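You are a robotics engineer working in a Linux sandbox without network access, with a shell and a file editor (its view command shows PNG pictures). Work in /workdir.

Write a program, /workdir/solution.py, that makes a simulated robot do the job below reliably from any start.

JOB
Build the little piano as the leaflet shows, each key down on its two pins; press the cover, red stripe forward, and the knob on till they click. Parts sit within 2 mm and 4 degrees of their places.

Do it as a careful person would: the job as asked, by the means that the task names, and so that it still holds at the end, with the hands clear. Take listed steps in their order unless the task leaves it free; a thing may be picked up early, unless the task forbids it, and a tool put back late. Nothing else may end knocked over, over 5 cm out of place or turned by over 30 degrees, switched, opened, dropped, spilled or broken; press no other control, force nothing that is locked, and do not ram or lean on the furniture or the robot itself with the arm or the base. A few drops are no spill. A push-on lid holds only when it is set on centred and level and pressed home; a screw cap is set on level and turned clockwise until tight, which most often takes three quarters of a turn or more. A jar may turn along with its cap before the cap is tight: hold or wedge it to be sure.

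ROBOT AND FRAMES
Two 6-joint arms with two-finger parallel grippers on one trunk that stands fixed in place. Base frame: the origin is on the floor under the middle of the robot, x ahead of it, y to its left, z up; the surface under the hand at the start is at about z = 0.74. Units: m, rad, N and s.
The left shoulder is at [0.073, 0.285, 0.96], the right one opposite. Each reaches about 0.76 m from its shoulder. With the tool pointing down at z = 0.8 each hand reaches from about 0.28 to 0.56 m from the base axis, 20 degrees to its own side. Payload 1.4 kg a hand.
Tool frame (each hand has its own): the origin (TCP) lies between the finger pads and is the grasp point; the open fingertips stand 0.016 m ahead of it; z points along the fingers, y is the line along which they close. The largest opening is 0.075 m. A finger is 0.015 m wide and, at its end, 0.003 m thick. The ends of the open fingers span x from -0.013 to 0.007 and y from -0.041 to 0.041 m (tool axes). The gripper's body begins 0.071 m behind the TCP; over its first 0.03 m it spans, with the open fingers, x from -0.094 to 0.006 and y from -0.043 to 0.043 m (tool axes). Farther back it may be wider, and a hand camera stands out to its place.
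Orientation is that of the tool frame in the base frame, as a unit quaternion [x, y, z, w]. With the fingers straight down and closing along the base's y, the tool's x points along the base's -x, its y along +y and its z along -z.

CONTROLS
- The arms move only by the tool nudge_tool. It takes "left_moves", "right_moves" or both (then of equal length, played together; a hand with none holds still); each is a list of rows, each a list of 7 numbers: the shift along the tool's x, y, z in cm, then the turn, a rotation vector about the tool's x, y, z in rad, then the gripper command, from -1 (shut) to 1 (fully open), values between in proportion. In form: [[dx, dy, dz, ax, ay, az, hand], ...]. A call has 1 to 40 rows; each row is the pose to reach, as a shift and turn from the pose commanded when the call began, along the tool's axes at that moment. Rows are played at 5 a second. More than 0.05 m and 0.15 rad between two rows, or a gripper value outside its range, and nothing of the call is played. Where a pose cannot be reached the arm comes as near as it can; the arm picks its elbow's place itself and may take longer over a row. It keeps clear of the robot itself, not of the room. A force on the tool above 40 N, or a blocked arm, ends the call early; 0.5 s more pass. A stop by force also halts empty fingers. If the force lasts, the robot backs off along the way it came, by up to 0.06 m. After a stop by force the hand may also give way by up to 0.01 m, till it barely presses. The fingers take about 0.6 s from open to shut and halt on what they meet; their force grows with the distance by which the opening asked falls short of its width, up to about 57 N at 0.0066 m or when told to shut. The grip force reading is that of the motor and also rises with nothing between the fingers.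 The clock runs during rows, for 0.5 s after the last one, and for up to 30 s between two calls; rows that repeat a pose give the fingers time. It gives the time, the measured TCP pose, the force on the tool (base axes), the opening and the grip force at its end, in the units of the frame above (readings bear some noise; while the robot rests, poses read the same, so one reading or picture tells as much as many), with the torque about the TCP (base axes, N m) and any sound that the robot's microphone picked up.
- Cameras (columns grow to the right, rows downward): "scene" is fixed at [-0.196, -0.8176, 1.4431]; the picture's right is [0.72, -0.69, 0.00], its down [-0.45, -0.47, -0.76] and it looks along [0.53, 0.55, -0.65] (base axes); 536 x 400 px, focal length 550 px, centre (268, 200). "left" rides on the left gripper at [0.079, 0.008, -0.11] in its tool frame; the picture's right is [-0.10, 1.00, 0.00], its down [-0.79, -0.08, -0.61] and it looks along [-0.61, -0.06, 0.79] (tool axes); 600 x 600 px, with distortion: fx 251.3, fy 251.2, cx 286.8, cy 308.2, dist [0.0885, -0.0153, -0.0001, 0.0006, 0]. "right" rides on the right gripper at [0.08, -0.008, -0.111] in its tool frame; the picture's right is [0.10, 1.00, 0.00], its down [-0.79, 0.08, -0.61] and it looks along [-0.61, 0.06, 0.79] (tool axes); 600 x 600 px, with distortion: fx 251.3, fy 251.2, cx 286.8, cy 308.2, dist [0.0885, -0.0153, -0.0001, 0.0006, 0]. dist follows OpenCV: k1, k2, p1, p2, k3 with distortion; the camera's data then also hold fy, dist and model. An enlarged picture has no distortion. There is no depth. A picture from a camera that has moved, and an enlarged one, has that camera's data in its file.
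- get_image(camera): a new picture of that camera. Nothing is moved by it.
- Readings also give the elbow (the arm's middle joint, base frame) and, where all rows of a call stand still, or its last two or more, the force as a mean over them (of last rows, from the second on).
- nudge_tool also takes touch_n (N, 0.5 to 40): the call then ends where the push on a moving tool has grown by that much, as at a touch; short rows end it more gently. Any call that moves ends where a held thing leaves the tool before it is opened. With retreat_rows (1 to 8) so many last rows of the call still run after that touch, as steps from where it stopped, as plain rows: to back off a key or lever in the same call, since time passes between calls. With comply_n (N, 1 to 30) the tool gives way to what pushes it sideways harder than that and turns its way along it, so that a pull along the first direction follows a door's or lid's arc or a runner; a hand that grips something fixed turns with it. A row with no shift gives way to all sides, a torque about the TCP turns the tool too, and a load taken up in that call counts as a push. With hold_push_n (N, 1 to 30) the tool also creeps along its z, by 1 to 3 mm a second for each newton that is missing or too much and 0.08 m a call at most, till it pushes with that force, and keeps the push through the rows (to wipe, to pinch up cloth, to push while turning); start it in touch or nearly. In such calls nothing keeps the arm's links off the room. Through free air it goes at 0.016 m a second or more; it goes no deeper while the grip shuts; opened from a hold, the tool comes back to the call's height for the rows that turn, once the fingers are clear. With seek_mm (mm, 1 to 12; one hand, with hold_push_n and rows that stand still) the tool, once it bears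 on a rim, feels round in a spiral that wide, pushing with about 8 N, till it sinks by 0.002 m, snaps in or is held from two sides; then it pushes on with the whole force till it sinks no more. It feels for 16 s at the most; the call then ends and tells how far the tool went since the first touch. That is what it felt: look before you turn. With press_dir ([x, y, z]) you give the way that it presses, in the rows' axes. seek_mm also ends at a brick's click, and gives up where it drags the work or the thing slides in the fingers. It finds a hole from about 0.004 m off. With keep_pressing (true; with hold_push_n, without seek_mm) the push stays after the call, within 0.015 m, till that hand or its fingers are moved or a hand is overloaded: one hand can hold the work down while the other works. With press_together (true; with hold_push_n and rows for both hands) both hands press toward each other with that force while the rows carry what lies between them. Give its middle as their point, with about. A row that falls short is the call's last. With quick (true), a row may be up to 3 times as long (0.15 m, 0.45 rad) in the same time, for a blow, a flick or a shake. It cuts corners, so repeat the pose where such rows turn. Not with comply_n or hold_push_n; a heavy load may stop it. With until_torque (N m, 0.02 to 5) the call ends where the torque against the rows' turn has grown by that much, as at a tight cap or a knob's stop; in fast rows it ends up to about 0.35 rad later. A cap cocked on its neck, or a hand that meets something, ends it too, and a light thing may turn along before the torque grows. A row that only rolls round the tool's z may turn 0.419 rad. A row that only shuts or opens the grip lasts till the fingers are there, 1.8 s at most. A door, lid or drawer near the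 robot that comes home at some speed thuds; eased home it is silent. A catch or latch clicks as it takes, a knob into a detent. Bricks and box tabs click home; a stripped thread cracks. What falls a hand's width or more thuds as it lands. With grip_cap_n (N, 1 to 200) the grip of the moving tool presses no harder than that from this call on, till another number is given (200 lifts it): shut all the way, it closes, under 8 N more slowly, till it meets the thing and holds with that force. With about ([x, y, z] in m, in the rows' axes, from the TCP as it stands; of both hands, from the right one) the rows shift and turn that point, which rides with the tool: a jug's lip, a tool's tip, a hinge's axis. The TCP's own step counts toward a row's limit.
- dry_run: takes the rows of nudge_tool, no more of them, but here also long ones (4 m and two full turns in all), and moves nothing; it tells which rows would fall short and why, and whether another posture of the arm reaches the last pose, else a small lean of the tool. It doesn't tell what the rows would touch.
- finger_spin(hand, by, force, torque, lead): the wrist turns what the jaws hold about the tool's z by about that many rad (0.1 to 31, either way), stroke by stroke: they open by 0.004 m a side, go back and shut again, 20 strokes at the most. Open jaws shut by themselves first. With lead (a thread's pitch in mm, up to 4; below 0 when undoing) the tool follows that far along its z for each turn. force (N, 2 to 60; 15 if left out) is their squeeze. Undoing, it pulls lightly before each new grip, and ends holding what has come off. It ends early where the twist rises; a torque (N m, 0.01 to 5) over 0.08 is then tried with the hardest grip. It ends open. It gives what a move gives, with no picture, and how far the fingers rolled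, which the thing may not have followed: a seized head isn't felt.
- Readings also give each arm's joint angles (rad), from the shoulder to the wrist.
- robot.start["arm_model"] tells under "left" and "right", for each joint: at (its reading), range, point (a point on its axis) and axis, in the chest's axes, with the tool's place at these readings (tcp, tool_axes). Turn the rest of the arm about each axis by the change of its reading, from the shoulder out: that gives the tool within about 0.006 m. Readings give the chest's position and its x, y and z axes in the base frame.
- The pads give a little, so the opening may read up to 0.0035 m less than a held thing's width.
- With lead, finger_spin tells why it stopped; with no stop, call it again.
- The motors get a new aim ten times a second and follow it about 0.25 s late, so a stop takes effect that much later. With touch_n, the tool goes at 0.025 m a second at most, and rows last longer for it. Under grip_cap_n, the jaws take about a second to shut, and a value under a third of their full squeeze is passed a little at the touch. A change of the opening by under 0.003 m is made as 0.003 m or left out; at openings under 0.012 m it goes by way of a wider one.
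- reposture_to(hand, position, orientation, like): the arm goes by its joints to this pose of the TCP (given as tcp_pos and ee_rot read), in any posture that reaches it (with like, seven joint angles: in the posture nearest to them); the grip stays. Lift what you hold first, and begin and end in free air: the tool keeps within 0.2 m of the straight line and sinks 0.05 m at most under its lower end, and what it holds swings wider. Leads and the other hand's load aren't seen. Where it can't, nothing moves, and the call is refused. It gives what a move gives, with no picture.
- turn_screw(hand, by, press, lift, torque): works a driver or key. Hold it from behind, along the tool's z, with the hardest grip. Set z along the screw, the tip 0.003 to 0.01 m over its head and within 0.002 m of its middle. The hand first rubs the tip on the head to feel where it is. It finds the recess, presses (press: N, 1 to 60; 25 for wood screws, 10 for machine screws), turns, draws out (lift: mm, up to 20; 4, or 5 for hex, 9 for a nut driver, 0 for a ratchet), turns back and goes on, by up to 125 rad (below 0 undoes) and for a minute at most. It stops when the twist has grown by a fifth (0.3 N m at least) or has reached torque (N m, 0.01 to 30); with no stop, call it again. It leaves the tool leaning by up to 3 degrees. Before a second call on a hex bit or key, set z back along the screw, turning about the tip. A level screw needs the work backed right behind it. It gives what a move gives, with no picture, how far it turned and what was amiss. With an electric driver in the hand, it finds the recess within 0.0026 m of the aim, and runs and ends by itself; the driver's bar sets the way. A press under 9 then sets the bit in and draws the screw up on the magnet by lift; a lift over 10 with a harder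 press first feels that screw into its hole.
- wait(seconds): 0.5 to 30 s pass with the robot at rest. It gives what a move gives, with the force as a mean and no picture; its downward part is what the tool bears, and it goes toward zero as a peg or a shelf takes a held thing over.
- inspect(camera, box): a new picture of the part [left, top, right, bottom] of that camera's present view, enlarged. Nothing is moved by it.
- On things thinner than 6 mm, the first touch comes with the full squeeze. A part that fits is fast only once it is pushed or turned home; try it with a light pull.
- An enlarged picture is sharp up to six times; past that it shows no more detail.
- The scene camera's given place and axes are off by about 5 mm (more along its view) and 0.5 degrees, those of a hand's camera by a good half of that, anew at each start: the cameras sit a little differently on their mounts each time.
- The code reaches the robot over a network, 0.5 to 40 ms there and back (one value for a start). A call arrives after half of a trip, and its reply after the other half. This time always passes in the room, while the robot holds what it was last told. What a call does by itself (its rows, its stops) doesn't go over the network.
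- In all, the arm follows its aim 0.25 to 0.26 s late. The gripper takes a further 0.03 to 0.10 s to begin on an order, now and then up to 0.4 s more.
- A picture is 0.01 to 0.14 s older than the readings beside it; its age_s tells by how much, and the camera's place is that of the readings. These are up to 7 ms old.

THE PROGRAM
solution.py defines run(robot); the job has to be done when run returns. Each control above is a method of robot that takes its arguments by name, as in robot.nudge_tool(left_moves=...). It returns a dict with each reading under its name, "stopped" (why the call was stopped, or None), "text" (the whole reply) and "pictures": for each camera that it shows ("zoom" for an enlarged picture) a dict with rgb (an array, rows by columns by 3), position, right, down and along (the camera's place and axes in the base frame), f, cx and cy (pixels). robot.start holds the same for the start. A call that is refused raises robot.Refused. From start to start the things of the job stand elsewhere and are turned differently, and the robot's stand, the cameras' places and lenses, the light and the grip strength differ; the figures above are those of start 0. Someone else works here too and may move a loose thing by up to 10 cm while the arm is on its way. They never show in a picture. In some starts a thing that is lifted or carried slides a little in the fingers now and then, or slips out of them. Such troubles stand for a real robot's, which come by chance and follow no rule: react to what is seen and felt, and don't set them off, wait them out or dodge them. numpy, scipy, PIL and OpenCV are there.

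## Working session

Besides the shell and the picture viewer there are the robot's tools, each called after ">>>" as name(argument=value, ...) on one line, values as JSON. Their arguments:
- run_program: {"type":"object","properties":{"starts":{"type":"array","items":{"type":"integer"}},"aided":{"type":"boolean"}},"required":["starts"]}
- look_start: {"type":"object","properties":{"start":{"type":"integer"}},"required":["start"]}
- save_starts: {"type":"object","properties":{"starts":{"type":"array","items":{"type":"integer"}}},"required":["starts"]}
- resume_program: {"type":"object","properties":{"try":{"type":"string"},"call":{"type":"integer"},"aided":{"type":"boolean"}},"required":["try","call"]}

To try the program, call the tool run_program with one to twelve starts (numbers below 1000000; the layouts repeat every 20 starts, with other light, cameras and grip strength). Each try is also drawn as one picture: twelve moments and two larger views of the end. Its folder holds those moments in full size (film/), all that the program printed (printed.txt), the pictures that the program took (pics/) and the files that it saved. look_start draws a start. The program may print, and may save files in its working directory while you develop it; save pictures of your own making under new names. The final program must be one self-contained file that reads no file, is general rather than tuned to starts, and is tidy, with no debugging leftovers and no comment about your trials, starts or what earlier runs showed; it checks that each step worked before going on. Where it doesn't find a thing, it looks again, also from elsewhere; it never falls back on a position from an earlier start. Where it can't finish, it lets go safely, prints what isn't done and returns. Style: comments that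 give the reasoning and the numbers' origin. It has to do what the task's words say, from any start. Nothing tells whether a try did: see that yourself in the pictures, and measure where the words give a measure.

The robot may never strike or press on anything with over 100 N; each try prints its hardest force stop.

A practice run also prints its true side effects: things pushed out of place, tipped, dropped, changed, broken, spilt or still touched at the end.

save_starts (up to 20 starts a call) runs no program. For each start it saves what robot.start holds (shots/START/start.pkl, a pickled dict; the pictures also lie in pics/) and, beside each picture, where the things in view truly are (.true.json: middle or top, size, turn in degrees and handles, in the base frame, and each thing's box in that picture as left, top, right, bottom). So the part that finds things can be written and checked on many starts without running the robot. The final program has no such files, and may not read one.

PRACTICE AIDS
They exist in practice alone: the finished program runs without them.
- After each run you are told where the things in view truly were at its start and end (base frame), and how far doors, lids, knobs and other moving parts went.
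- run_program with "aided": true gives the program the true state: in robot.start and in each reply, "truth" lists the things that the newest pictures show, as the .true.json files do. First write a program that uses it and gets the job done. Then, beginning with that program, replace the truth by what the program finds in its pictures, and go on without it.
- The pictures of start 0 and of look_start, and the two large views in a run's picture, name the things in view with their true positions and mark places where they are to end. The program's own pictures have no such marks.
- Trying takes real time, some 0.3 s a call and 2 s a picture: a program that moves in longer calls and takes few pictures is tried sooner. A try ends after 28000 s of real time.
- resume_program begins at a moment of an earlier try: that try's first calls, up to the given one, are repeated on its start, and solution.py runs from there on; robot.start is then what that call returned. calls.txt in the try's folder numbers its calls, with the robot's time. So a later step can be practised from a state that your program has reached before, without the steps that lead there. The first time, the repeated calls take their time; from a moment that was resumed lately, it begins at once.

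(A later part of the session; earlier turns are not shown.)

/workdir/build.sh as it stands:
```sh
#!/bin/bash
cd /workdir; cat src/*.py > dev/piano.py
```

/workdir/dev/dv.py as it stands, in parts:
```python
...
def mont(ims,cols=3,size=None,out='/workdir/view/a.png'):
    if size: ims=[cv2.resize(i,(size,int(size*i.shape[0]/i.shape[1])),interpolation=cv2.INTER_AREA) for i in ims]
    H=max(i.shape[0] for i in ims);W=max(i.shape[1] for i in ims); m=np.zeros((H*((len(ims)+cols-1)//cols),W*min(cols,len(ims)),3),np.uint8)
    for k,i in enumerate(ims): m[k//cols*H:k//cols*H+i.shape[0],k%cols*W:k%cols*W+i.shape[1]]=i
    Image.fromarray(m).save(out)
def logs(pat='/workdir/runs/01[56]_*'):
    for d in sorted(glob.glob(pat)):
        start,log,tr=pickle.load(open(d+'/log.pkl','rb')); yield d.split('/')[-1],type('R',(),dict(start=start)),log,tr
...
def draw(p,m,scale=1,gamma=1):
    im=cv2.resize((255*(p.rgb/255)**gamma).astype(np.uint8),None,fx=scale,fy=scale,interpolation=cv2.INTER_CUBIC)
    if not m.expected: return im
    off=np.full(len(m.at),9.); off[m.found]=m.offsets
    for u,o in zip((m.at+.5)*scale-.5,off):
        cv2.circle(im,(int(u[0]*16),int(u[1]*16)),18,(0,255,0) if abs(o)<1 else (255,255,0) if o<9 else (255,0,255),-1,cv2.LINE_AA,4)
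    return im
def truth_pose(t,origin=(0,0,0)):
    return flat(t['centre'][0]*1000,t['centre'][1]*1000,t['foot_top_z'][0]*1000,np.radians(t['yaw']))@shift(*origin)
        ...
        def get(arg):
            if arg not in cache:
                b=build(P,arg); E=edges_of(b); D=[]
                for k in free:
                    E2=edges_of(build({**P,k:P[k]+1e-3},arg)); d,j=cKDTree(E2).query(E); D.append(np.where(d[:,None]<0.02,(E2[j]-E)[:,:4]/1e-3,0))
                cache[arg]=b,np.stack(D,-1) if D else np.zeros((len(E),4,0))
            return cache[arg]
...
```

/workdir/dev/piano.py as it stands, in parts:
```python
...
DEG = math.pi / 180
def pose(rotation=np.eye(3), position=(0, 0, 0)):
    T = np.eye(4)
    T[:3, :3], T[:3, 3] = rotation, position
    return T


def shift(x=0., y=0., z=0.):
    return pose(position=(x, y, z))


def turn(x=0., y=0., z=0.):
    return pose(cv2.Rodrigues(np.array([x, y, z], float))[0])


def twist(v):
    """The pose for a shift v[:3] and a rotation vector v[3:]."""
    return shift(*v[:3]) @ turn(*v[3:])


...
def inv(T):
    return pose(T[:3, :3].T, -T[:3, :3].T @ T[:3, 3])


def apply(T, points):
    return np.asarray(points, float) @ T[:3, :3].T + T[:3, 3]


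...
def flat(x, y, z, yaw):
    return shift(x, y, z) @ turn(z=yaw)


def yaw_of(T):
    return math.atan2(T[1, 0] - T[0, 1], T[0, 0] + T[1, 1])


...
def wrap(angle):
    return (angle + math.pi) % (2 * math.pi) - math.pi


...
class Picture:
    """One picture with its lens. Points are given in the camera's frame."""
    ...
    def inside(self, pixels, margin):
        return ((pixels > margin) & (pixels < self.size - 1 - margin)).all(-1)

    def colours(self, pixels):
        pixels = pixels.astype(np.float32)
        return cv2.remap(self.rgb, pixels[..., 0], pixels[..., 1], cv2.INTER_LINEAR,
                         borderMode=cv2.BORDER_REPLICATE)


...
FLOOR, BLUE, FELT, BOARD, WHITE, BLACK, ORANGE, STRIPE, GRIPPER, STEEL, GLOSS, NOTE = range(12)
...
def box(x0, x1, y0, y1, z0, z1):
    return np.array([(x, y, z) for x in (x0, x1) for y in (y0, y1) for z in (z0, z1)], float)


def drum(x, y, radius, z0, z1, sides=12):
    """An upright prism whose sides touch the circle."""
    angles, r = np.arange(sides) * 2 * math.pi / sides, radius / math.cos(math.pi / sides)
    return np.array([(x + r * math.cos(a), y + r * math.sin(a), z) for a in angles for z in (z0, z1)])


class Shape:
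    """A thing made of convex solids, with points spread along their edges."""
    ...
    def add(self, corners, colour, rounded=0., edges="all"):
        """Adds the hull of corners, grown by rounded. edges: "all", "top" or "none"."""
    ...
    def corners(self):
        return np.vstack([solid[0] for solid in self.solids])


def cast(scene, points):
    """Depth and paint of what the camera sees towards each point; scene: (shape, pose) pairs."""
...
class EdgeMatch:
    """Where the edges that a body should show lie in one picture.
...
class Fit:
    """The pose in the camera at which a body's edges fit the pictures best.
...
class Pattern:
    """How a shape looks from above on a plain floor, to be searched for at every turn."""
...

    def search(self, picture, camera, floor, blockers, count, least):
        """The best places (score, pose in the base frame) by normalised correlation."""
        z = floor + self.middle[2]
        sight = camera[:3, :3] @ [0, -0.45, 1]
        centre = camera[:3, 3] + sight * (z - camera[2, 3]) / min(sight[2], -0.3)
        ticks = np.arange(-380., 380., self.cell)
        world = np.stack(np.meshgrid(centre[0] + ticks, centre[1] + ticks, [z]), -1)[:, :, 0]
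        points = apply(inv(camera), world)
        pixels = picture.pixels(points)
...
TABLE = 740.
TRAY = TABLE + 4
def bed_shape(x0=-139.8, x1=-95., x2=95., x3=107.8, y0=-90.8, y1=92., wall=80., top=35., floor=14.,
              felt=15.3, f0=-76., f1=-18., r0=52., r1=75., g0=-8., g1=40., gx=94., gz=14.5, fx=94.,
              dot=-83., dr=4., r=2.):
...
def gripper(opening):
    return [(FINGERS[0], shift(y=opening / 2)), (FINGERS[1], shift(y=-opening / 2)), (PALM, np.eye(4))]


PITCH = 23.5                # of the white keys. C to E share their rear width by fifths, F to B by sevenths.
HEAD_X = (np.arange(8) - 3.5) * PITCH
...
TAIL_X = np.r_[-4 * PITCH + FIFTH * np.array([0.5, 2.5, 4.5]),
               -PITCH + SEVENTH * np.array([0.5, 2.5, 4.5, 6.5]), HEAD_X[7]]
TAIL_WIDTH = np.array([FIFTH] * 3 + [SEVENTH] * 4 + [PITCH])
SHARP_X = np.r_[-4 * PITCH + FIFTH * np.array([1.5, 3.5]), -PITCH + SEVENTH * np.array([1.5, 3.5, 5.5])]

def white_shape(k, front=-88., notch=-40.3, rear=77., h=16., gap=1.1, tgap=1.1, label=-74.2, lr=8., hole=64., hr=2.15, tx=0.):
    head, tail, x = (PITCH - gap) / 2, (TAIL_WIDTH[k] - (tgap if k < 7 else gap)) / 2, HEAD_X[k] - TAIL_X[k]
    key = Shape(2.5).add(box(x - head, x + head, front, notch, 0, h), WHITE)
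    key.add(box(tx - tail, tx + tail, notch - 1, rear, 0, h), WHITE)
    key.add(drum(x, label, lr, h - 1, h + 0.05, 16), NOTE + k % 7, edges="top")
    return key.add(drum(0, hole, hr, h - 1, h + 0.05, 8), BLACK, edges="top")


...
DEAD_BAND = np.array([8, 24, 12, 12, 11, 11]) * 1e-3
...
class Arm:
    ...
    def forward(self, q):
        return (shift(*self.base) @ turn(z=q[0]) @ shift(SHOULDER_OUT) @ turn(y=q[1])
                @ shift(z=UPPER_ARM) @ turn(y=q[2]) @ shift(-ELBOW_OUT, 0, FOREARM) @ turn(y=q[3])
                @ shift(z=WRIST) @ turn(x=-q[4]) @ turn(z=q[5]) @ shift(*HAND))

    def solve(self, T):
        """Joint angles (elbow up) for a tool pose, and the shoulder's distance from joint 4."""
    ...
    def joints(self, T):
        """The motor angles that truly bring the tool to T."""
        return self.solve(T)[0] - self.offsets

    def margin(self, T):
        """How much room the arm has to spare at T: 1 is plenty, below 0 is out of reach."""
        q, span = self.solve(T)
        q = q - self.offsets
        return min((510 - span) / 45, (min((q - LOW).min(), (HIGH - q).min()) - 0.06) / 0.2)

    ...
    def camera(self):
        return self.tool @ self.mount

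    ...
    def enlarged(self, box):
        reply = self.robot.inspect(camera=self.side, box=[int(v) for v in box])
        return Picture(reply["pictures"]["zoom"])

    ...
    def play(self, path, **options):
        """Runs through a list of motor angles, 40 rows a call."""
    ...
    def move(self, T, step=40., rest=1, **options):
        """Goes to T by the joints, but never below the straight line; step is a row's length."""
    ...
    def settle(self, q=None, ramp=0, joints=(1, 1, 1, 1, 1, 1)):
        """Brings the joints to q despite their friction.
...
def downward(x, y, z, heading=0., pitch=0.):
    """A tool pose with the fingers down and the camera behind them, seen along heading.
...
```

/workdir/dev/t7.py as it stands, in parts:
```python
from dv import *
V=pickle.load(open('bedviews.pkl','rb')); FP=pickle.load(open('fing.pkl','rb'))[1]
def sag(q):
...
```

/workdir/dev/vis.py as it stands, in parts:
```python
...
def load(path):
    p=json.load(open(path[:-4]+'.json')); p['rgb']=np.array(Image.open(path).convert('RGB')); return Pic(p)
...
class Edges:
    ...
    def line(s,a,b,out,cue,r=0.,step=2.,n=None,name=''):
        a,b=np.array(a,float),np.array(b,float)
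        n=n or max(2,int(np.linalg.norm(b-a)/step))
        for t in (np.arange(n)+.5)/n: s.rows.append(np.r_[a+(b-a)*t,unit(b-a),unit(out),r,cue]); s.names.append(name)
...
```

```bash
cd /workdir; cat > solution.py <<'E'
import sys; sys.path.insert(0,'/workdir/dev')
from piano import *
np.set_printoptions(precision=1,suppress=True,linewidth=200)
def run(robot):
    a=Arm(robot,'right'); o=Arm(robot,'left'); rng=np.random.default_rng(0)
    o.move(downward(260,430,980))
    T0=downward(330,-40,840); a.move(T0); q0=a.joints(T0)
    def err(q):
        E=inv(a.forward(q))@a.read
        return max(np.linalg.norm((apply(E,p)-p)[:2]) for p in np.array([[70,0,25.],[-54,0,25.]])),E[2,3]
    a.settle(q0); bias=q0-a.q; print('bias',bias*1e3)
    def tgt(): return a.joints(shift(*rng.uniform(-2,2,2),rng.uniform(-6,6))@T0@turn(*rng.uniform(-.01,.01,3)))
    A=[];Q=[]
    for i in range(10):
        q=tgt(); a.settle(q+bias); A.append(err(q)); Q.append(a.q-q); bias+=0.5*(q-a.q)
    print('settle',np.array(A).T,np.std(Q,0)*1e3)
    A=[];Q=[]
    for i in range(10):
        q=tgt(); c=q+bias+np.sign(q-a.q)*DEAD_BAND*0.9; row=[]
        for k in range(4):
            a.play([c]*3); row.append(err(q)[0]); d=q-a.q
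            if k==0: Q.append((a.q-q)*np.sign(c-q-bias))
            lead=c-a.q-bias
            c=np.where(np.abs(d)<3e-4,c,np.where(d*lead>0,c+d,q+bias+np.sign(d)*DEAD_BAND*0.9))
        A.append(row)
    print('backlash\n',np.array(A).T,np.mean(Q,0)*1e3,np.std(Q,0)*1e3)
    # staircase of single joints
    for j in (0,1,2,3):
        a.settle(q0+bias); c=q0+bias; qs=a.q.copy(); row=[]
        for k in range(14):
            c2=c.copy(); c2[j]+=DEAD_BAND[j]-0.004+k*0.001; a.play([c2]*2); row.append((a.q-qs)[j]*1e3)
        print('stair',j,np.array(row))
    A=[]
    for i in range(6):
        q=tgt(); a.settle(q+bias); q=a.joints(shift(z=-10)@a.tool); q1=a.solve(a.command)[0]; q00=a.q.copy()
        a.play([q1+np.sign(q-q00)*DEAD_BAND*min(1,(k+1)/2)+(q-q00)*max(0,k-1)/6 for k in range(8)]); A.append(err(q))
    print('descent',np.array(A).T)
E
./build.sh
```

```text
(no output)
```

>>> run_program(starts=[9])

```text
start 9: the program ran to its end; ended at 199 s after 125 calls; force stops 0; side effects: none; picture: runs/017_start9/film.png
truly, at the start (base frame, m): key bed middle [0.341, -0.075, 0.765], turned -91.0 degrees; c note key middle [0.32, 0.188, 0.752], turned -1.0 degrees; sharp key middle [0.414, -0.294, 0.758], turned -86.0 degrees; d note key middle [0.528, 0.188, 0.752], turned 1.0 degrees; sharp key middle [0.416, -0.34, 0.758], turned -89.0 degrees; e note key middle [0.268, 0.188, 0.752], turned 1.0 degrees; f note key middle [0.424, 0.188, 0.752], turned 2.0 degrees; sharp key middle [0.417, -0.386, 0.758], turned -88.0 degrees; g note key middle [0.372, 0.188, 0.752], turned 0.0 degrees; sharp key middle [0.419, -0.432, 0.758], turned -90.0 degrees; a note key middle [0.476, 0.188, 0.752], turned -1.0 degrees; sharp key middle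 [0.42, -0.478, 0.758], turned -87.0 degrees; b note key middle [0.269, -0.371, 0.752], turned -179.0 degrees; top c note key middle [0.321, -0.369, 0.752], turned -177.0 degrees; key cover middle [0.53, -0.382, 0.754], turned -88.0 degrees; volume knob middle [0.398, 0.313, 0.753], turned -90.0 degrees
truly, at the end (base frame, m): key bed middle [0.341, -0.075, 0.765], turned -91.0 degrees; c note key middle [0.32, 0.188, 0.752], turned -1.0 degrees; sharp key middle [0.414, -0.294, 0.758], turned -86.0 degrees; d note key middle [0.528, 0.188, 0.752], turned 1.0 degrees; sharp key middle [0.416, -0.34, 0.758], turned -89.0 degrees; e note key middle [0.268, 0.188, 0.752], turned 1.0 degrees; f note key middle [0.424, 0.188, 0.752], turned 2.0 degrees; sharp key middle [0.417, -0.386, 0.758], turned -88.0 degrees; g note key middle [0.372, 0.188, 0.752], turned 0.0 degrees; sharp key middle [0.419, -0.432, 0.758], turned -90.0 degrees; a note key middle [0.476, 0.188, 0.752], turned -1.0 degrees; sharp key middle [0.42, -0.478, 0.758], turned -87.0 degrees; b note key middle [0.269, -0.371, 0.752], turned -179.0 degrees; top c note key middle [0.321, -0.369, 0.752], turned -177.0 degrees; key cover middle [0.53, -0.382, 0.754], turned -88.0 degrees; volume knob middle [0.398, 0.313, 0.753], turned -90.0 degrees
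bias [ 1.5 -1.7 -4.3  0.1 -2.3  3.5]
settle [[ 1.2  1.9  0.6  0.8  0.5  1.3  0.9  1.3  0.8  2. ]
 [ 0.1 -0.8  1.7 -0.8  0.5 -0.4  1.6 -0.9 -0.2 -1.3]] [0.9 2.9 2.8 2.8 2.3 2.1]
backlash
 [[1.9 0.8 1.1 1.3 0.8 1.9 0.5 1.3 2.  1.3]
 [1.9 1.9 1.9 1.7 0.9 1.  2.1 0.3 1.2 0.6]
 [2.8 0.8 1.3 4.8 1.6 2.3 1.2 0.9 2.3 2.2]
 [1.3 0.7 1.2 1.1 1.2 2.  1.3 1.6 0.9 1.4]] [-0.3  0.1 -3.1 -2.1 -2.  -0. ] [1.5 2.9 5.1 3.6 2.2 1.9]
stair 0 [2.4 2.6 2.4 2.8 2.6 2.8 3.  2.9 3.4 3.6 3.6 4.1 7.4 8.1]
stair 1 [2.8 3.  3.2 3.5 3.3 3.4 3.1 4.1 4.  5.3 5.4 5.3 5.3 6.6]
stair 2 [ 0.9  1.8  0.4  0.7  8.2  8.6  9.1  9.5 10.  10.1 10.5 10.2 11.2 13.9]
stair 3 [ 0.1  0.2  0.7  0.6  0.9 -1.1 -0.8  4.1  4.1  4.1  4.1  4.5  4.8  4.8]
descent [[ 2.4  2.2  1.6  1.9  2.2  2. ]
 [-0.8 -0.8 -2.9 -0.5 -1.2 -0.6]]
```

```bash
cd /workdir; cat > solution.py <<'E'
import sys; sys.path.insert(0,'/workdir/dev')
from piano import *
np.set_printoptions(precision=1,suppress=True,linewidth=200)
def run(robot):
    a=Arm(robot,'right'); o=Arm(robot,'left'); rng=np.random.default_rng(0)
    o.move(downward(260,430,980))
    for T0 in (downward(330,-40,840),downward(420,40,820,0,0.2)):
      a.move(T0); q0=a.joints(T0)
      def err(q):
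        E=inv(a.forward(q))@a.read
        return max(np.linalg.norm((apply(E,p)-p)[:2]) for p in np.array([[70,0,25.],[-54,0,25.]])),E[2,3]
      def tgt(): return a.joints(shift(*rng.uniform(-2,2,2),rng.uniform(-4,4))@T0@turn(*rng.uniform(-.01,.01,3)))
      up=a.joints(shift(z=15)@T0)-q0; print('up',up*1e3)
      for name,m,n in (('m10n1',.010,1),('m10n3',.010,3),('m20n2',.020,2),('m20n6',.020,6)):
        sg=np.sign(up); sg[[0,4,5]]=[1,-1,1]; d=sg*np.maximum(np.abs(up),m); Q=[];qs=[];R=[]
        for i in range(10):
            q=tgt(); A=q+d+sg*DEAD_BAND; B=q-sg*DEAD_BAND; A2=q+d-sg*DEAD_BAND*.5
            a.play([A]*3+[A2+(B-A2)*(k+1)/n for k in range(n)]+[B]*2); Q.append(a.q-q); qs.append(q); R.append(a.read)
        Q=np.array(Q); E=[]
        for q,r in zip(qs,R): a.read=r; E.append(err(q+Q[1:].mean(0))[0])
        print(name,'mean',Q[1:].mean(0)*sg*1e3,'std',Q[1:].std(0)*1e3,np.array(E))
E
```

```text
(no output)
```

>>> run_program(starts=[9])

```text
start 9: the program crashed; ended at 103 s after 50 calls; force stops 0; side effects: none; picture: runs/018_start9/film.png
truly, at the start (base frame, m): key bed middle [0.341, -0.075, 0.765], turned -91.0 degrees; c note key middle [0.32, 0.188, 0.752], turned -1.0 degrees; sharp key middle [0.414, -0.294, 0.758], turned -86.0 degrees; d note key middle [0.528, 0.188, 0.752], turned 1.0 degrees; sharp key middle [0.416, -0.34, 0.758], turned -89.0 degrees; e note key middle [0.268, 0.188, 0.752], turned 1.0 degrees; f note key middle [0.424, 0.188, 0.752], turned 2.0 degrees; sharp key middle [0.417, -0.386, 0.758], turned -88.0 degrees; g note key middle [0.372, 0.188, 0.752], turned 0.0 degrees; sharp key middle [0.419, -0.432, 0.758], turned -90.0 degrees; a note key middle [0.476, 0.188, 0.752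], turned -1.0 degrees; sharp key middle [0.42, -0.478, 0.758], turned -87.0 degrees; b note key middle [0.269, -0.371, 0.752], turned -179.0 degrees; top c note key middle [0.321, -0.369, 0.752], turned -177.0 degrees; key cover middle [0.53, -0.382, 0.754], turned -88.0 degrees; volume knob middle [0.398, 0.313, 0.753], turned -90.0 degrees
truly, at the end (base frame, m): key bed middle [0.341, -0.075, 0.765], turned -91.0 degrees; c note key middle [0.32, 0.188, 0.752], turned -1.0 degrees; sharp key middle [0.414, -0.294, 0.758], turned -86.0 degrees; d note key middle [0.528, 0.188, 0.752], turned 1.0 degrees; sharp key middle [0.416, -0.34, 0.758], turned -89.0 degrees; e note key middle [0.268, 0.188, 0.752], turned 1.0 degrees; f note key middle [0.424, 0.188, 0.752], turned 2.0 degrees; sharp key middle [0.417, -0.386, 0.758], turned -88.0 degrees; g note key middle [0.372, 0.188, 0.752], turned 0.0 degrees; sharp key middle [0.419, -0.432, 0.758], turned -90.0 degrees; a note key middle [0.476, 0.188, 0.752], turned -1.0 degrees; sharp key middle [0.42, -0.478, 0.758], turned -87.0 degrees; b note key middle [0.269, -0.371, 0.752], turned -179.0 degrees; top c note key middle [0.321, -0.369, 0.752], turned -177.0 degrees; key cover middle [0.53, -0.382, 0.754], turned -88.0 degrees; volume knob middle [0.398, 0.313, 0.753], turned -90.0 degrees
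up [  0.  -20.6 -29.7  50.3   0.    0. ]
m10n1 mean [ 0.9 -3.1 -9.  -2.7  3.3  1.8] std [2.4 4.5 5.2 3.6 2.5 2.9] [1.1 1.  0.9 1.1 1.5 0.8 1.5 1.  1.4 1.8]
m10n3 mean [ 0.7 -4.3 -2.9 -1.   3.8  1.5] std [1.2 2.  2.4 1.3 1.7 1.3] [1.1 0.4 0.9 0.3 0.2 1.2 1.6 0.6 0.4 1.6]
m20n2 mean [ 0.2 -4.6 -1.6  0.7  4.6  1.4] std [2.  3.8 5.1 3.2 2.2 2.5] [0.9 0.8 1.7 1.3 1.2 0.7 1.1 1.1 1.1 1.5]
m20n6 mean [-0.3 -3.7 -0.  -0.1  1.9 -1.9] std [1.2 2.  3.2 2.2 1.3 2.5] [0.5 1.  0.5 1.1 0.7 0.4 0.4 0.4 1.1 0.4]
up [  0.  -11.1 -39.1  50.2   0.    0. ]
Traceback (most recent call last):
  File "solution.py", line 18, in run
    a.play([A]*3+[A2+(B-A2)*(k+1)/n for k in range(n)]+[B]*2); Q.append(a.q-q); qs.append(q); R.append(a.read)
    ~~~~~~^^^^^^^^^^^^^^^^^^^^^^^^^^^^^^^^^^^^^^^^^^^^^^^^^^^
  File "/workdir/dev/piano.py", line 576, in play
    reply = self.note(self.robot.nudge_tool(**{self.side + "_moves": rows}, **options))
                      ~~~~~~~~~~~~~~~~~~~~~^^^^^^^^^^^^^^^^^^^^^^^^^^^^^^^^^^^^^^^^^^^
Refused: row 1 steps farther than a row can; nothing moved
```

```bash
cd /workdir; python3 - <<'E'
s=open('src/c_fit.py').read()
a=s.index("    def search(self"); 
s=s[:a]+'''    def search(self, picture, camera, blockers, centre, radius, count, least):
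        """The best places within radius of the floor's point centre, by normalised correlation.

        Gives (score, pose) pairs, in the frame in which camera and centre are given.
        """
        extent = radius + self.cell * (len(self.kernels[0][0]) // 2)
        ticks = np.arange(-extent, extent, self.cell)
        world = np.stack(np.meshgrid(ticks, ticks, [self.middle[2]]), -1)[:, :, 0] + centre
        points = apply(inv(camera), world)
        pixels = picture.pixels(points)
        seen = (points[..., 2] > 40) & picture.inside(pixels, 1)
        seen[seen] = cast(blockers, points[seen])[1] == 2 * FLOOR
        if seen.sum() < 100:
            return []
        look = self.look(picture.colours(pixels)).astype(np.float32)
        look[~seen] = np.median(look[seen], axis=0)
        look = cv2.GaussianBlur(look - look[seen].mean(0), (0, 0), 0.8)
        stack = np.dstack([look, (look ** 2).sum(2)])
        scores = []
        for mask, kernel in self.kernels:
            sums = cv2.filter2D(stack, -1, mask, borderType=cv2.BORDER_CONSTANT)
            energy = sums[..., 3] - (sums[..., :3] ** 2).sum(2) / mask.sum()
            product = sum(cv2.filter2D(look[..., c], -1, kernel[..., c], borderType=cv2.BORDER_CONSTANT)
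                          for c in range(3))
            scores.append(product / np.sqrt(np.maximum(energy, 0) + 0.01 * mask.sum()))
        best, which = np.max(scores, axis=0), np.argmax(scores, axis=0)
        best[~seen | (np.hypot(ticks, ticks[:, None]) > radius)] = 0
        places = []
        while len(places) < count and best.max() > least:
            at = np.unravel_index(best.argmax(), best.shape)
            T = flat(*world[at], self.yaws[which[at]]) @ shift(*-self.middle)
            places.append((best[at], T))
            local = apply(inv(T), world) - self.middle
            best[(np.abs(local[..., :2]) < np.maximum(0.8 * self.size[:2], 11)).all(2)] = 0
        return places


'''
open('src/c_fit.py','w').write(s)

s=open('src/d_things.py').read()
a=s.index("def white_shape")
s=s[:a]+'''KEY_LEVEL, KEY_HEIGHT, CHEEK_TOP = 15.3, 16., 35.       # the keys rest on felt
REAR_PIN, FRONT_PIN, SHARP_PIN = 64., -60., -26.        # the pins' y
REAR_TIP, FRONT_TIP, PEG_TIP, SHAFT_TIP = 36., 26.7, 44., 46.


class Part:
    """A kind of loose part. Its frame has the origin on its underside, and y toward the rear.

    holes: x and y of each hole, and how far its pin stands above the part's seat, tallest first.
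    hold: the point between the fingertips when it is gripped; width: its width there.
    headings: the ways in which the hand may face, the best first.
    """

    def __init__(self, name, shape, holes, hold, width, headings):
        self.name, self.shape, self.hold, self.width, self.headings = name, shape, hold, width, headings
        self.holes, self.pins = np.array(holes) * [1, 1, 0], np.array(holes)[:, 2]
        self.body = [(shape, np.eye(4))]
        self.low, self.high = shape.corners.min(0), shape.corners.max(0)
        self.middle = (self.low + self.high) / 2
        self.long_axis = np.eye(3)[np.argmax(self.high - self.low)]
        self.round = len(holes) == 1


def white_key(k, name):
    """The origin lies on the tail's middle line. Neighbours are 1.1 mm apart."""
    head, tail, x = (PITCH - 1.1) / 2, (TAIL_WIDTH[k] - 1.1) / 2, HEAD_X[k] - TAIL_X[k]
    top = KEY_HEIGHT
    shape = Shape(2.5).add(box(x - head, x + head, -88, -40.3, 0, top), WHITE)
    shape.add(box(-tail, tail, -41, 77, 0, top), WHITE)
    shape.add(drum(x, -74.2, 8, top - 1, top + 0.05, 16), NOTE + k % 7, edges="top")
    shape.add(drum(0, REAR_PIN, 2.15, top - 1, top + 0.05, 8), BLACK, edges="top")
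    holes = [(0, REAR_PIN, REAR_TIP - KEY_LEVEL), (x, FRONT_PIN, FRONT_TIP - KEY_LEVEL)]
    # C, F and top C go in beside a cheek or a tail, which leaves no room for a finger: they are
    # held near the top, so that both pins have hold of them before they are let go.
    depth = 7 if k in (0, 3, 7) else 10
    return Part(name, shape, holes, (0, 5, top - depth), 2 * tail, [90 * DEG, -90 * DEG])


def sharp_key():
    shape = Shape(2.).add(box(-6, 6, -39, 77, 0, KEY_HEIGHT), GLOSS)
    shape.add(np.vstack([box(-5.7, 5.7, -38.9, 52, 16, 16)[::2], box(-4.45, 4.45, -33.1, 50.7, 27.5, 27.5)[::2]]), GLOSS)
    shape.add(drum(0, REAR_PIN, 2.3, KEY_HEIGHT - 1, KEY_HEIGHT + 0.05, 8), BLACK, edges="top")
    holes = [(0, REAR_PIN, REAR_TIP - KEY_LEVEL), (0, SHARP_PIN, FRONT_TIP - KEY_LEVEL)]
    return Part("sharp", shape, holes, (0, 14, 14.5), 12., [90 * DEG, -90 * DEG])


def key_cover():
    shape = Shape(3.).add(box(-108.5, 108.5, -19.7, 19.7, 0, 20.3), BLUE)
    shape.add(box(-104.8, 104.8, -19.3, -13.3, 19, 20.35), STRIPE, edges="top")
    holes = [(x, 0, PEG_TIP - CHEEK_TOP) for x in (-101.5, 101.5)]
    return Part("cover", shape, holes, (0, 0, 8), 40., [180 * DEG, 0.])


def volume_knob():
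    shape = Shape(1.5).add(drum(0, 0, 11.8, 0, 18, 20), ORANGE)
    return Part("knob", shape, [(0, 0, SHAFT_TIP - CHEEK_TOP)], (0, 0, 7), 23.5, np.arange(12) * 30 * DEG)


BED = bed_shape()
WHITES = [white_key(k, name) for k, name in enumerate(["C", "D", "E", "F", "G", "A", "B", "top C"])]
SHARP, COVER, KNOB = sharp_key(), key_cover(), volume_knob()
# The leaflet's order: each part with its seat in the bed's frame.
STEPS = ([(key, shift(x, 0, KEY_LEVEL)) for key, x in zip(WHITES, TAIL_X)]
         + [(SHARP, shift(x, 0, KEY_LEVEL)) for x in SHARP_X]
         + [(KNOB, shift(-117.6, -18, CHEEK_TOP)), (COVER, shift(0, 72, CHEEK_TOP))])


'''
open('src/d_things.py','w').write(s)
E
cat > src/f_look.py <<'E'
# ----------------------------------------------------------------------------------------
# Looking
# ----------------------------------------------------------------------------------------

WIDE, NARROW = (12, 8, 5, 3, 2), (5, 3, 2)      # search widths of a fit, in pixels
GOOD = 0.55                                     # true fits meet well over half of their edges
BED_PATTERN = Pattern(BED, 4., 48)
WHITE_BAR = Pattern(Shape(9.).add(box(-8, 8, -88, 77, 0, 16), WHITE), 3., 45, math.pi)
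DARK_BAR = Shape(9.).add(box(-7, 7, -39, 77, 0, 24), BLACK)
PATTERNS = [(WHITE_BAR, WHITES), (Pattern(COVER.shape, 4., 60), [COVER]), (Pattern(KNOB.shape, 3., 1), [KNOB]),
            (Pattern(DARK_BAR, 3., 36, math.pi, look=tint), [SHARP]), (Pattern(DARK_BAR, 3., 36, math.pi), [SHARP])]
NOTE_PATTERNS = [Pattern(key.shape, 2., 2, border=6.) for key in WHITES]


def reversed_pose(part, T):
    return T @ shift(*part.middle) @ turn(z=math.pi) @ shift(*-part.middle)


def covers(shape, T, point, margin):
    """Whether point lies over the outline of shape at T, grown by margin."""
    local = apply(inv(T), point)[..., :2]
    return ((local > shape.corners.min(0)[:2] - margin) & (local < shape.corners.max(0)[:2] + margin)).all(-1)


class Sighting:
    """A loose part that was seen, with its pose in the base frame and the fit's score."""

    def __init__(self, part, T, score):
        self.part, self.pose, self.score = part, T, score

    @property
    def middle(self):
        return apply(self.pose, self.part.middle)


class View:
    """What a hand camera shows from where it stands. Poses are in the base frame."""

    def __init__(self, arm):
        self.arm, self.camera = arm, arm.camera
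        self.pictures = [arm.picture()]
        self.hand = [(shape, inv(arm.mount) @ P) for shape, P in gripper(arm.width)]

    def in_camera(self, body):
        return [(shape, inv(self.camera) @ P) for shape, P in body]

    def shows(self, points):
        points = apply(inv(self.camera), points)
        picture = self.pictures[0]
        return (picture.inside(picture.pixels(points), 6) & (points[:, 2] > 25)
                & (cast(self.hand, points)[0] > points[:, 2]))

    def enlarge(self, points):
        """Adds an enlarged picture of the part of the view that holds points."""
        pixels = np.clip(self.pictures[0].pixels(apply(inv(self.camera), points)), 0, 600)
        half = np.clip(np.ptp(pixels, axis=0).max() / 2 + 14, 50, 220)
        middle = np.clip((pixels.min(0) + pixels.max(0)) / 2, half, 600 - half)
        self.pictures.append(self.arm.enlarged(np.r_[middle - half, middle + half]))

    def fit(self, body, guess, spread, others=(), reaches=WIDE, starts=((0, 0, 0),), pivot=(0, 0, 0)):
        """The best of the fits that begin at guess shifted by each of starts."""
        others, guess = self.hand + self.in_camera(others), inv(self.camera) @ guess
        best = None
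        for start in starts:
            fit = Fit(self.pictures, body, guess, spread, others, reaches, pivot, guess @ shift(*start))
            if best is None or fit.score > best.score:
                best = fit
            if best.score > 0.8:
                break
        best.seen, best.pose = best.pose, self.camera @ best.pose
        return best

    def search(self, pattern, centre, radius, count, least, others=(), frame=np.eye(4)):
        places = pattern.search(self.pictures[0], inv(frame) @ self.camera, self.hand + self.in_camera(others),
                                np.array(centre, float), radius, count, least)
        return [(score, frame @ T) for score, T in places]

    def fit_lying(self, part, guess, others=(), slide=18.):
        """Fits a part that lies about flat; one end may rest on a tray's rim, 5 mm higher."""
        spread = np.r_[8 + 12 * part.long_axis[:2], 3, 0.025, 0.025, 1e-3 if part.round else 0.08]
        starts = [(0, 0, 0)] if part.round else [k * slide * part.long_axis for k in (0, -0.5, 0.5, -1, 1)]
        fit = self.fit(part.body, guess, spread, others, WIDE, starts, part.middle)
        return Sighting(part, fit.pose, fit.score)

    def identify(self, parts, T, others):
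        """Which of parts lies near T, and which way round."""
        if parts is WHITES:
            # Some keys differ in shape by less than a millimetre, so the label's colour decides.
            ranked = [(score, key, P) for key, pattern in zip(WHITES, NOTE_PATTERNS)
                      for score, P in self.search(pattern, WHITE_BAR.middle * [1, 1, 0], 26, 1, 0.3, others, T)]
            ranked.sort(key=lambda entry: -entry[0])
            tried = [(score, self.fit_lying(key, P, others, 8.)) for score, key, P in ranked[:2]]
            return max(tried, key=lambda entry: entry[0] + 0.2 * entry[1].score, default=(0, None))[1]
        part = parts[0]
        ways = [T] if part.round else [T, reversed_pose(part, T)]
        return max((self.fit_lying(part, P, others) for P in ways), key=lambda seen: seen.score)

    def loose_parts(self, point, radius, wanted, others, known=()):
        """Sightings of the wanted parts that lie wholly in view within radius of point."""
        found = []
        for pattern, parts in PATTERNS:
            if not any(part in wanted for part in parts):
                continue
            count = 3 if parts[0] in (COVER, KNOB) else 9
            for _, T in self.search(pattern, (*point[:2], TRAY), radius, count, 0.45, others):
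                middle = apply(T, pattern.middle)
                if any(covers(seen.part.shape, seen.pose, middle, 2) for seen in [*found, *known]):
                    continue
                seen = self.identify(parts, T, others)
                if seen is None or seen.score < GOOD:
                    continue
                ends = seen.part.middle + np.outer([-0.45, 0.45], seen.part.long_axis * (seen.part.high - seen.part.low))
                if self.shows(apply(seen.pose, ends)).all():
                    found.append(seen)
        return found


E
./build.sh; cd dev; cat > t15.py <<'E'
from dv import *
import piano
cal=pickle.load(open('cal.pkl','rb')); FP=pickle.load(open('fing.pkl','rb'))[1]; ims=[]
piano.GOOD=0.3
NM={'sharp':'sharp key','cover':'key cover','knob':'volume knob'}
for n,(name,R,log,tr) in enumerate(logs()):
  arms={s:Arm(R,s) for s in ('left','right')}; x=cal[name,'plain']
  B=truth_pose([t for t in tr if t['name']=='key bed'][0],(16,-0.6,0)); Bp=flat(B[0,3]+x[0],B[1,3]+x[1],TABLE+x[3],yaw_of(B)+x[2]); W=B@inv(Bp)
  for k,s in enumerate(arms):
    y=x[4+15*k:19+15*k]; arms[s].offsets=y[:6]; arms[s].mount=inv(FP[2*n+k])@shift(0,0,150)@twist(y[6:12])@shift(0,0,-150)
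  for i,l in enumerate([l for l in log if l['tag']=='survey']):
    a=arms[l['side']]; a.q=l['q']; a.width=l['width']; a.picture=lambda:Picture(l['ps'][0]); v=View(a); t=time.time()
    pt=apply(a.camera,[0,0,0]); d=a.camera[:3,:3]@[0,-0.4,1]; pt=pt+d*(744-pt[2])/d[2]
    F=v.loose_parts(pt,230,WHITES+[SHARP,COVER,KNOB],[(BED,Bp)]); row=[]
    for f in F:
        c=apply(W,f.middle); nm=NM.get(f.part.name,f.part.name.lower()+' note key'); cs=[u for u in tr if u['name']==nm]
        u=min(cs,key=lambda u:np.linalg.norm(np.array(u['centre'])*1000-c)) if cs else None
        e=np.linalg.norm(np.array(u['centre'])*1000-c) if u else 999; ey=abs(wrap(yaw_of(W@f.pose)-np.radians(u['yaw']))) if u and f.part is not KNOB else 0
        row.append('%s%d%s'%(f.part.name[:3].replace('sha','#'),f.score*100,'(FALSE)' if e>15 else '(REV)' if ey>0.2 else '' if e<5 else '(%d)'%e))
    print(name[9:],l['side'][0],' '.join(row),'%.1fs'%(time.time()-t))
E
python3 t15.py
```

```text
116 l A84(8) F85(7) G86(7) D56(FALSE) D50(FALSE) kno56 #41(FALSE) #30(FALSE) #35(FALSE) #34(FALSE) #38(FALSE) 7.6s
116 l D74(8) A88(8) kno54(9) #46(FALSE) #49(FALSE) #58(FALSE) #36(FALSE) 8.2s
116 r top92(5) cov85(8) #71(7) #64(FALSE) #78(6) #75(REV) #68(FALSE) #46(FALSE) #36(FALSE) 7.3s
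116 r D36(FALSE) D30(FALSE) cov90(6) #66(FALSE) #33(FALSE) 7.3s
23 l D87(9) A94(6) C92(8) G89(7) F87(7) E52(FALSE) #35(FALSE) #32(FALSE) #38(FALSE) #32(FALSE) #38(FALSE) 7.8s
23 l D90(7) top38(FALSE) kno62(6) #43(FALSE) #57(FALSE) #32(FALSE) #45(FALSE) #36(FALSE) 6.8s
23 r top90(8) #31(FALSE) #76(9) #80(10) #80(10) #78(10) #65(REV) 6.6s
23 r cov91(11) #52(FALSE) #30(FALSE) 5.2s
137 l G78(8) A65(10) D60(11) F68(11) D56(FALSE) E77(8) kno65(7) #42(FALSE) #53(FALSE) #34(FALSE) 8.8s
137 l G92(8) D65(11) G77(FALSE) F86(10) kno58(10) #52(FALSE) #67(FALSE) #39(FALSE) #35(FALSE) 6.3s
137 r top78(7) B85(6) #88(6) #70(FALSE) #81(7) #39(FALSE) #84(8) 5.4s
137 r cov89(6) #71(7) #73(6) #72(REV) #75(8) #71(5) #50(FALSE) #41(FALSE) #41(FALSE) 6.4s
151 l D91(9) B86(FALSE) F88(8) G85(8) C85(7) E88(8) #37(FALSE) #34(FALSE) #34(FALSE) #31(FALSE) #31(FALSE) #54(FALSE) 6.9s
151 l D93(7) A91(7) F83(6) kno65(7) #31(FALSE) #44(FALSE) 6.2s
151 r top92 #87 #84 #86(5) #80 #76 #44(FALSE) 6.6s
151 r D30(FALSE) #84(FALSE) #72(FALSE) #42(FALSE) #49(FALSE) #37(FALSE) #41(FALSE) #32(FALSE) 7.3s
162 l F89(7) G88(7) A93(7) E80(6) D71(FALSE) kno64(5) #45(FALSE) #45(FALSE) #35(FALSE) #38(FALSE) 7.5s
162 l D92(7) A91(6) F86(6) F44(FALSE) kno69(11) #41(FALSE) #31(FALSE) #50(FALSE) #40(FALSE) 7.8s
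162 r B92(5) top92(5) #87(5) #87(5) #82(5) #85(5) #82(5) 5.1s
162 r cov91(6) 6.3s
46 l G72(FALSE) G89(7) D62(8) F78(6) C91(6) kno59 #42(FALSE) #41(FALSE) #32(FALSE) #38(FALSE) 6.8s
46 l B67(FALSE) D87(6) G45(FALSE) kno57 #46(FALSE) #58(FALSE) #34(FALSE) 5.7s
46 r top92(5) B92(6) cov82(7) #84(6) #87(7) #39(FALSE) #72(6) #79(6) #52(FALSE) #59(FALSE) #82(6) #52(FALSE) 5.1s
46 r cov90(7) #80(6) #48(FALSE) #33(FALSE) 5.2s
67 l A65(5) E83(5) D58(FALSE) G84(5) F76(5) kno75(6) #32(FALSE) #35(FALSE) #31(FALSE) #36(FALSE) 8.0s
67 l D80 A86 #30(FALSE) #58(FALSE) #31(FALSE) #31(FALSE) 6.6s
67 r top92(5) cov84(7) #83 #85(5) #88(5) #40(FALSE) #76(5) #86(6) #74(FALSE) #40(FALSE) #36(FALSE) #44(FALSE) 5.5s
67 r cov91(7) #49(FALSE) #43(FALSE) 4.7s
90 l B84(FALSE) F86(6) G83(6) C86(6) kno68(5) #31(FALSE) 7.7s
90 l A89(7) D93(7) kno63(13) #49(FALSE) #34(FALSE) #63(FALSE) #41(FALSE) 7.0s
90 r top92(6) cov89(9) #82(8) #83(7) #76(7) #31(FALSE) #30(FALSE) #66(8) #73(8) #58(FALSE) 5.4s
90 r #41(FALSE) #43(FALSE) #33(FALSE) 6.0s
```

```bash
cd /workdir/dev; python3 - <<'E'
s=open('t15.py').read()
s=s.replace("        row.append(","""        if (f.score>0.55 and (e>15 or ey>0.2)) or (f.part is KNOB and len(ims)%6==0):
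            p=v.pictures[0]; m=EdgeMatch(p,f.part.body,inv(v.camera)@f.pose,v.hand,2); im=draw(p,m,2); c=(p.pixels(apply(inv(v.camera),f.middle))*2).clip(200,1000).astype(int); im=im[c[1]-200:c[1]+200,c[0]-200:c[0]+200].copy(); cv2.putText(im,'%s %s %d'%(name[9:],f.part.name,f.score*100),(5,25),0,.8,(0,0,255),2); ims.append(im)
        row.append(""")
s=s.replace("piano.GOOD=0.3","piano.GOOD=0.5").replace("    print(name[9:]","    0 and print(name[9:]")
s+="mont(ims[:30],6,260)\n"
open('t15b.py','w').write(s)
E
python3 t15b.py
```

```text
(no output)
```

View /workdir/view/a.png

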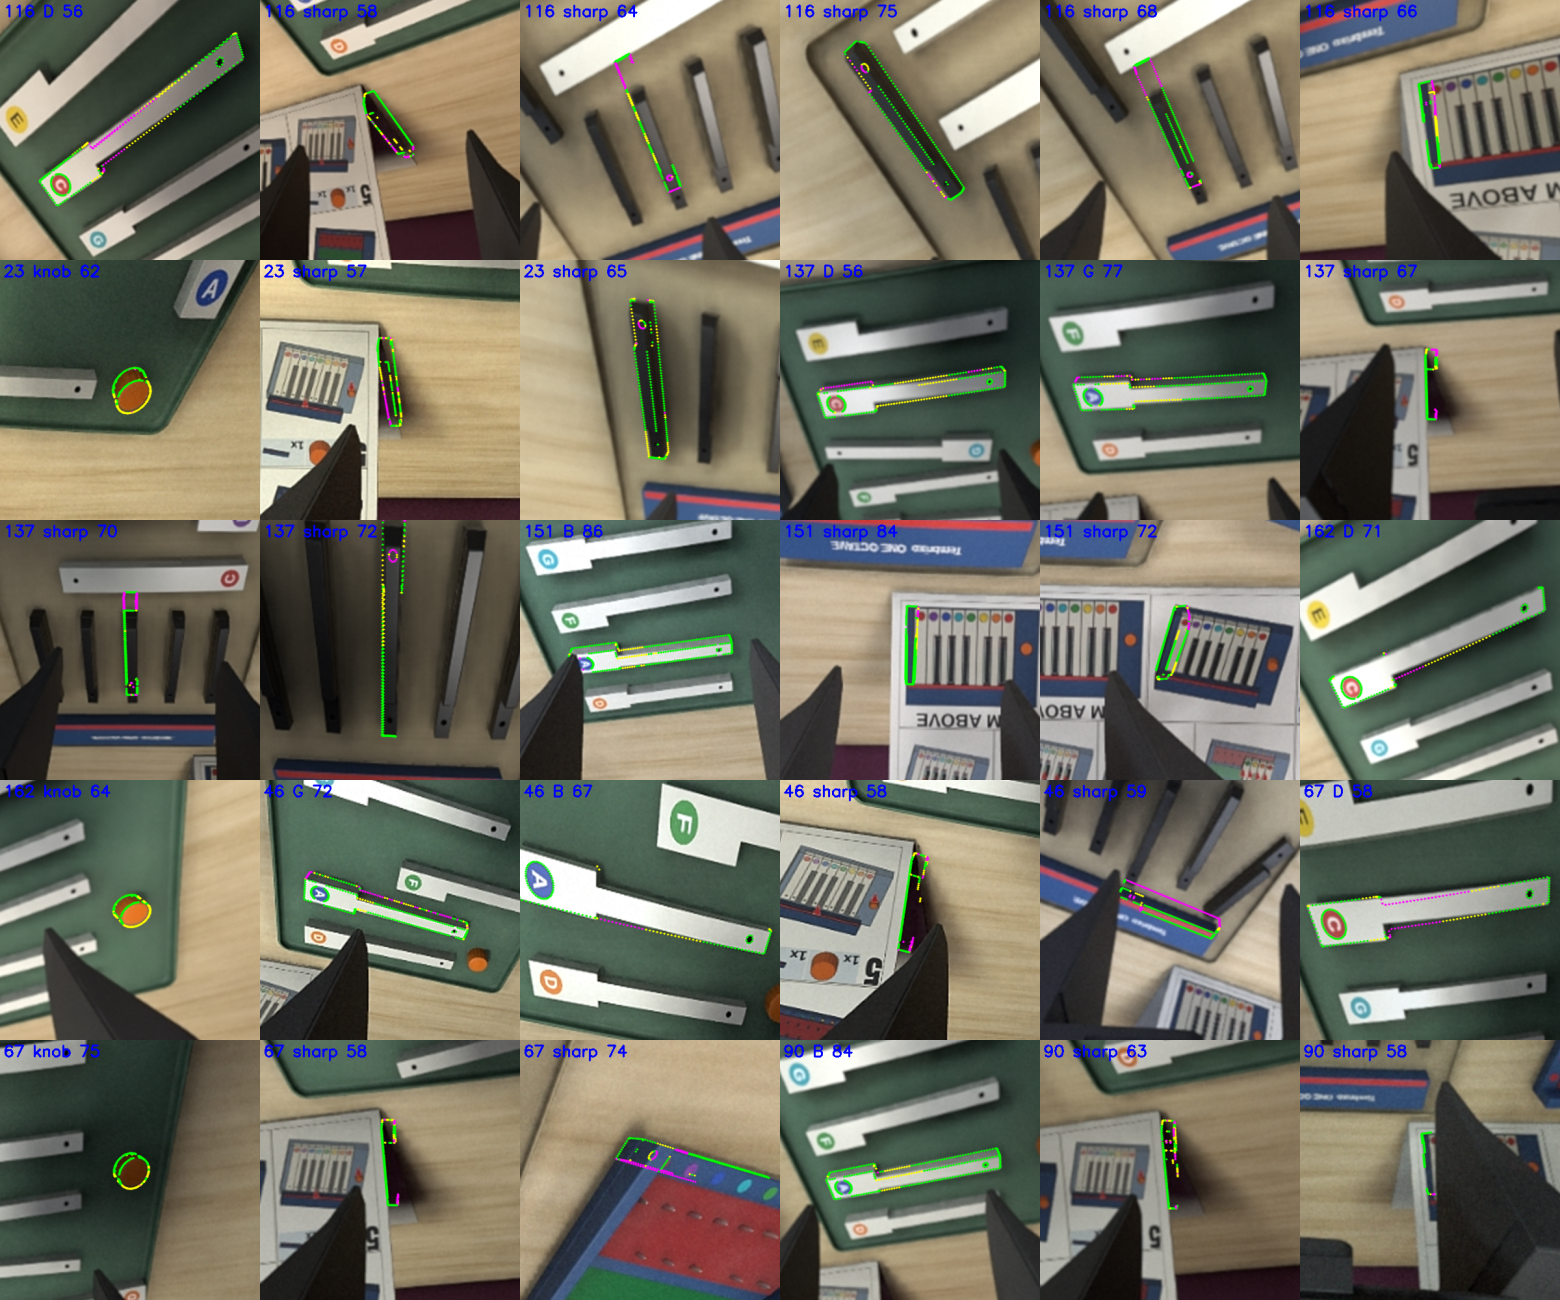

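```bash
cd /workdir/dev; cat > t16.py <<'E'
from dv import *
import colorsys
cal=pickle.load(open('cal.pkl','rb')); FP=pickle.load(open('fing.pkl','rb'))[1]
def views(tag='survey'):
  for n,(name,R,log,tr) in enumerate(logs()):
    arms={s:Arm(R,s) for s in ('left','right')}; x=cal[name,'plain']
    B=truth_pose([t for t in tr if t['name']=='key bed'][0],(16,-0.6,0)); Bp=flat(B[0,3]+x[0],B[1,3]+x[1],TABLE+x[3],yaw_of(B)+x[2]); W=B@inv(Bp)
    for k,s in enumerate(arms):
        y=x[4+15*k:19+15*k]; arms[s].offsets=y[:6]; arms[s].mount=inv(FP[2*n+k])@shift(0,0,150)@twist(y[6:12])@shift(0,0,-150)
    for l in log:
        if l['tag']!=tag: continue
        a=arms[l['side']]; a.q=l['q']; a.width=l['width']; a.picture=lambda:Picture(l['ps'][0]); yield name,View(a),W,Bp,tr
if __name__=='__main__':
  H={}
  for name,v,W,Bp,tr in views():
    for k,key in enumerate(WHITES):
        for t in tr:
            if t['name']!=key.name.lower()+' note key': continue
            T=inv(W)@truth_pose(t)@shift(*-key.middle*[1,1,0]); x=HEAD_X[k]-TAIL_X[k]
            if not v.shows(apply(T,[[0,-80,16],[0,70,16]])).all(): continue
            f=v.fit(key.body,T,[8,12,3,.025,.025,.08],starts=[(0,d,0) for d in (0,-8,8)])
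            if f.score<0.7: continue
            an=np.arange(24)*np.pi/12; p=v.pictures[0]
            ring=lambda r,y:np.median(p.colours(p.pixels(apply(f.seen,np.c_[x+r*np.cos(an),y+r*np.sin(an),16+0*an]))[None])[0],axis=0)
            c,w=ring(6,-74.2),ring(5,-54); H.setdefault(k%7,[]).append(np.r_[c/w*215,w,colorsys.rgb_to_hsv(*(c/w))[0]*360,inv(T)[2]@f.pose[:,3]])
  for k in sorted(H):
    A=np.array(H[k]); h=(A[:,6]+30)%360-30; print(k,len(A),np.median(A[:,:6],0).round(),np.sort(h).round(),A[:,7].mean().round(1),A[:,7].std().round(1))
E
python3 t16.py
```

```text
0 16 [175.  76.  74. 235. 234. 228.] [-2. -1. -1. -0. -0. -0.  0.  1.  1.  1.  2.  2.  2.  2.  3.  3.] -4.3 1.0
1 9 [195. 130.  89. 235. 235. 226.] [22. 22. 22. 22. 23. 24. 24. 26. 26.] -6.2 1.2
2 5 [214. 191.  80. 225. 227. 227.] [48. 50. 50. 51. 51.] -4.2 0.7
3 12 [ 92. 141.  95. 240. 240. 231.] [114. 120. 121. 122. 124. 126. 127. 127. 128. 128. 130. 130.] -5.4 0.7
4 9 [ 86. 155. 166. 252. 253. 245.] [181. 188. 190. 190. 191. 192. 193. 193. 193.] -5.5 0.6
5 12 [ 78.  96. 164. 229. 231. 217.] [226. 226. 227. 227. 228. 228. 228. 228. 229. 229. 229. 230.] -5.7 1.1
6 3 [126.  81. 160. 211. 215. 212.] [271. 274. 276.] -4.4 0.5
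```

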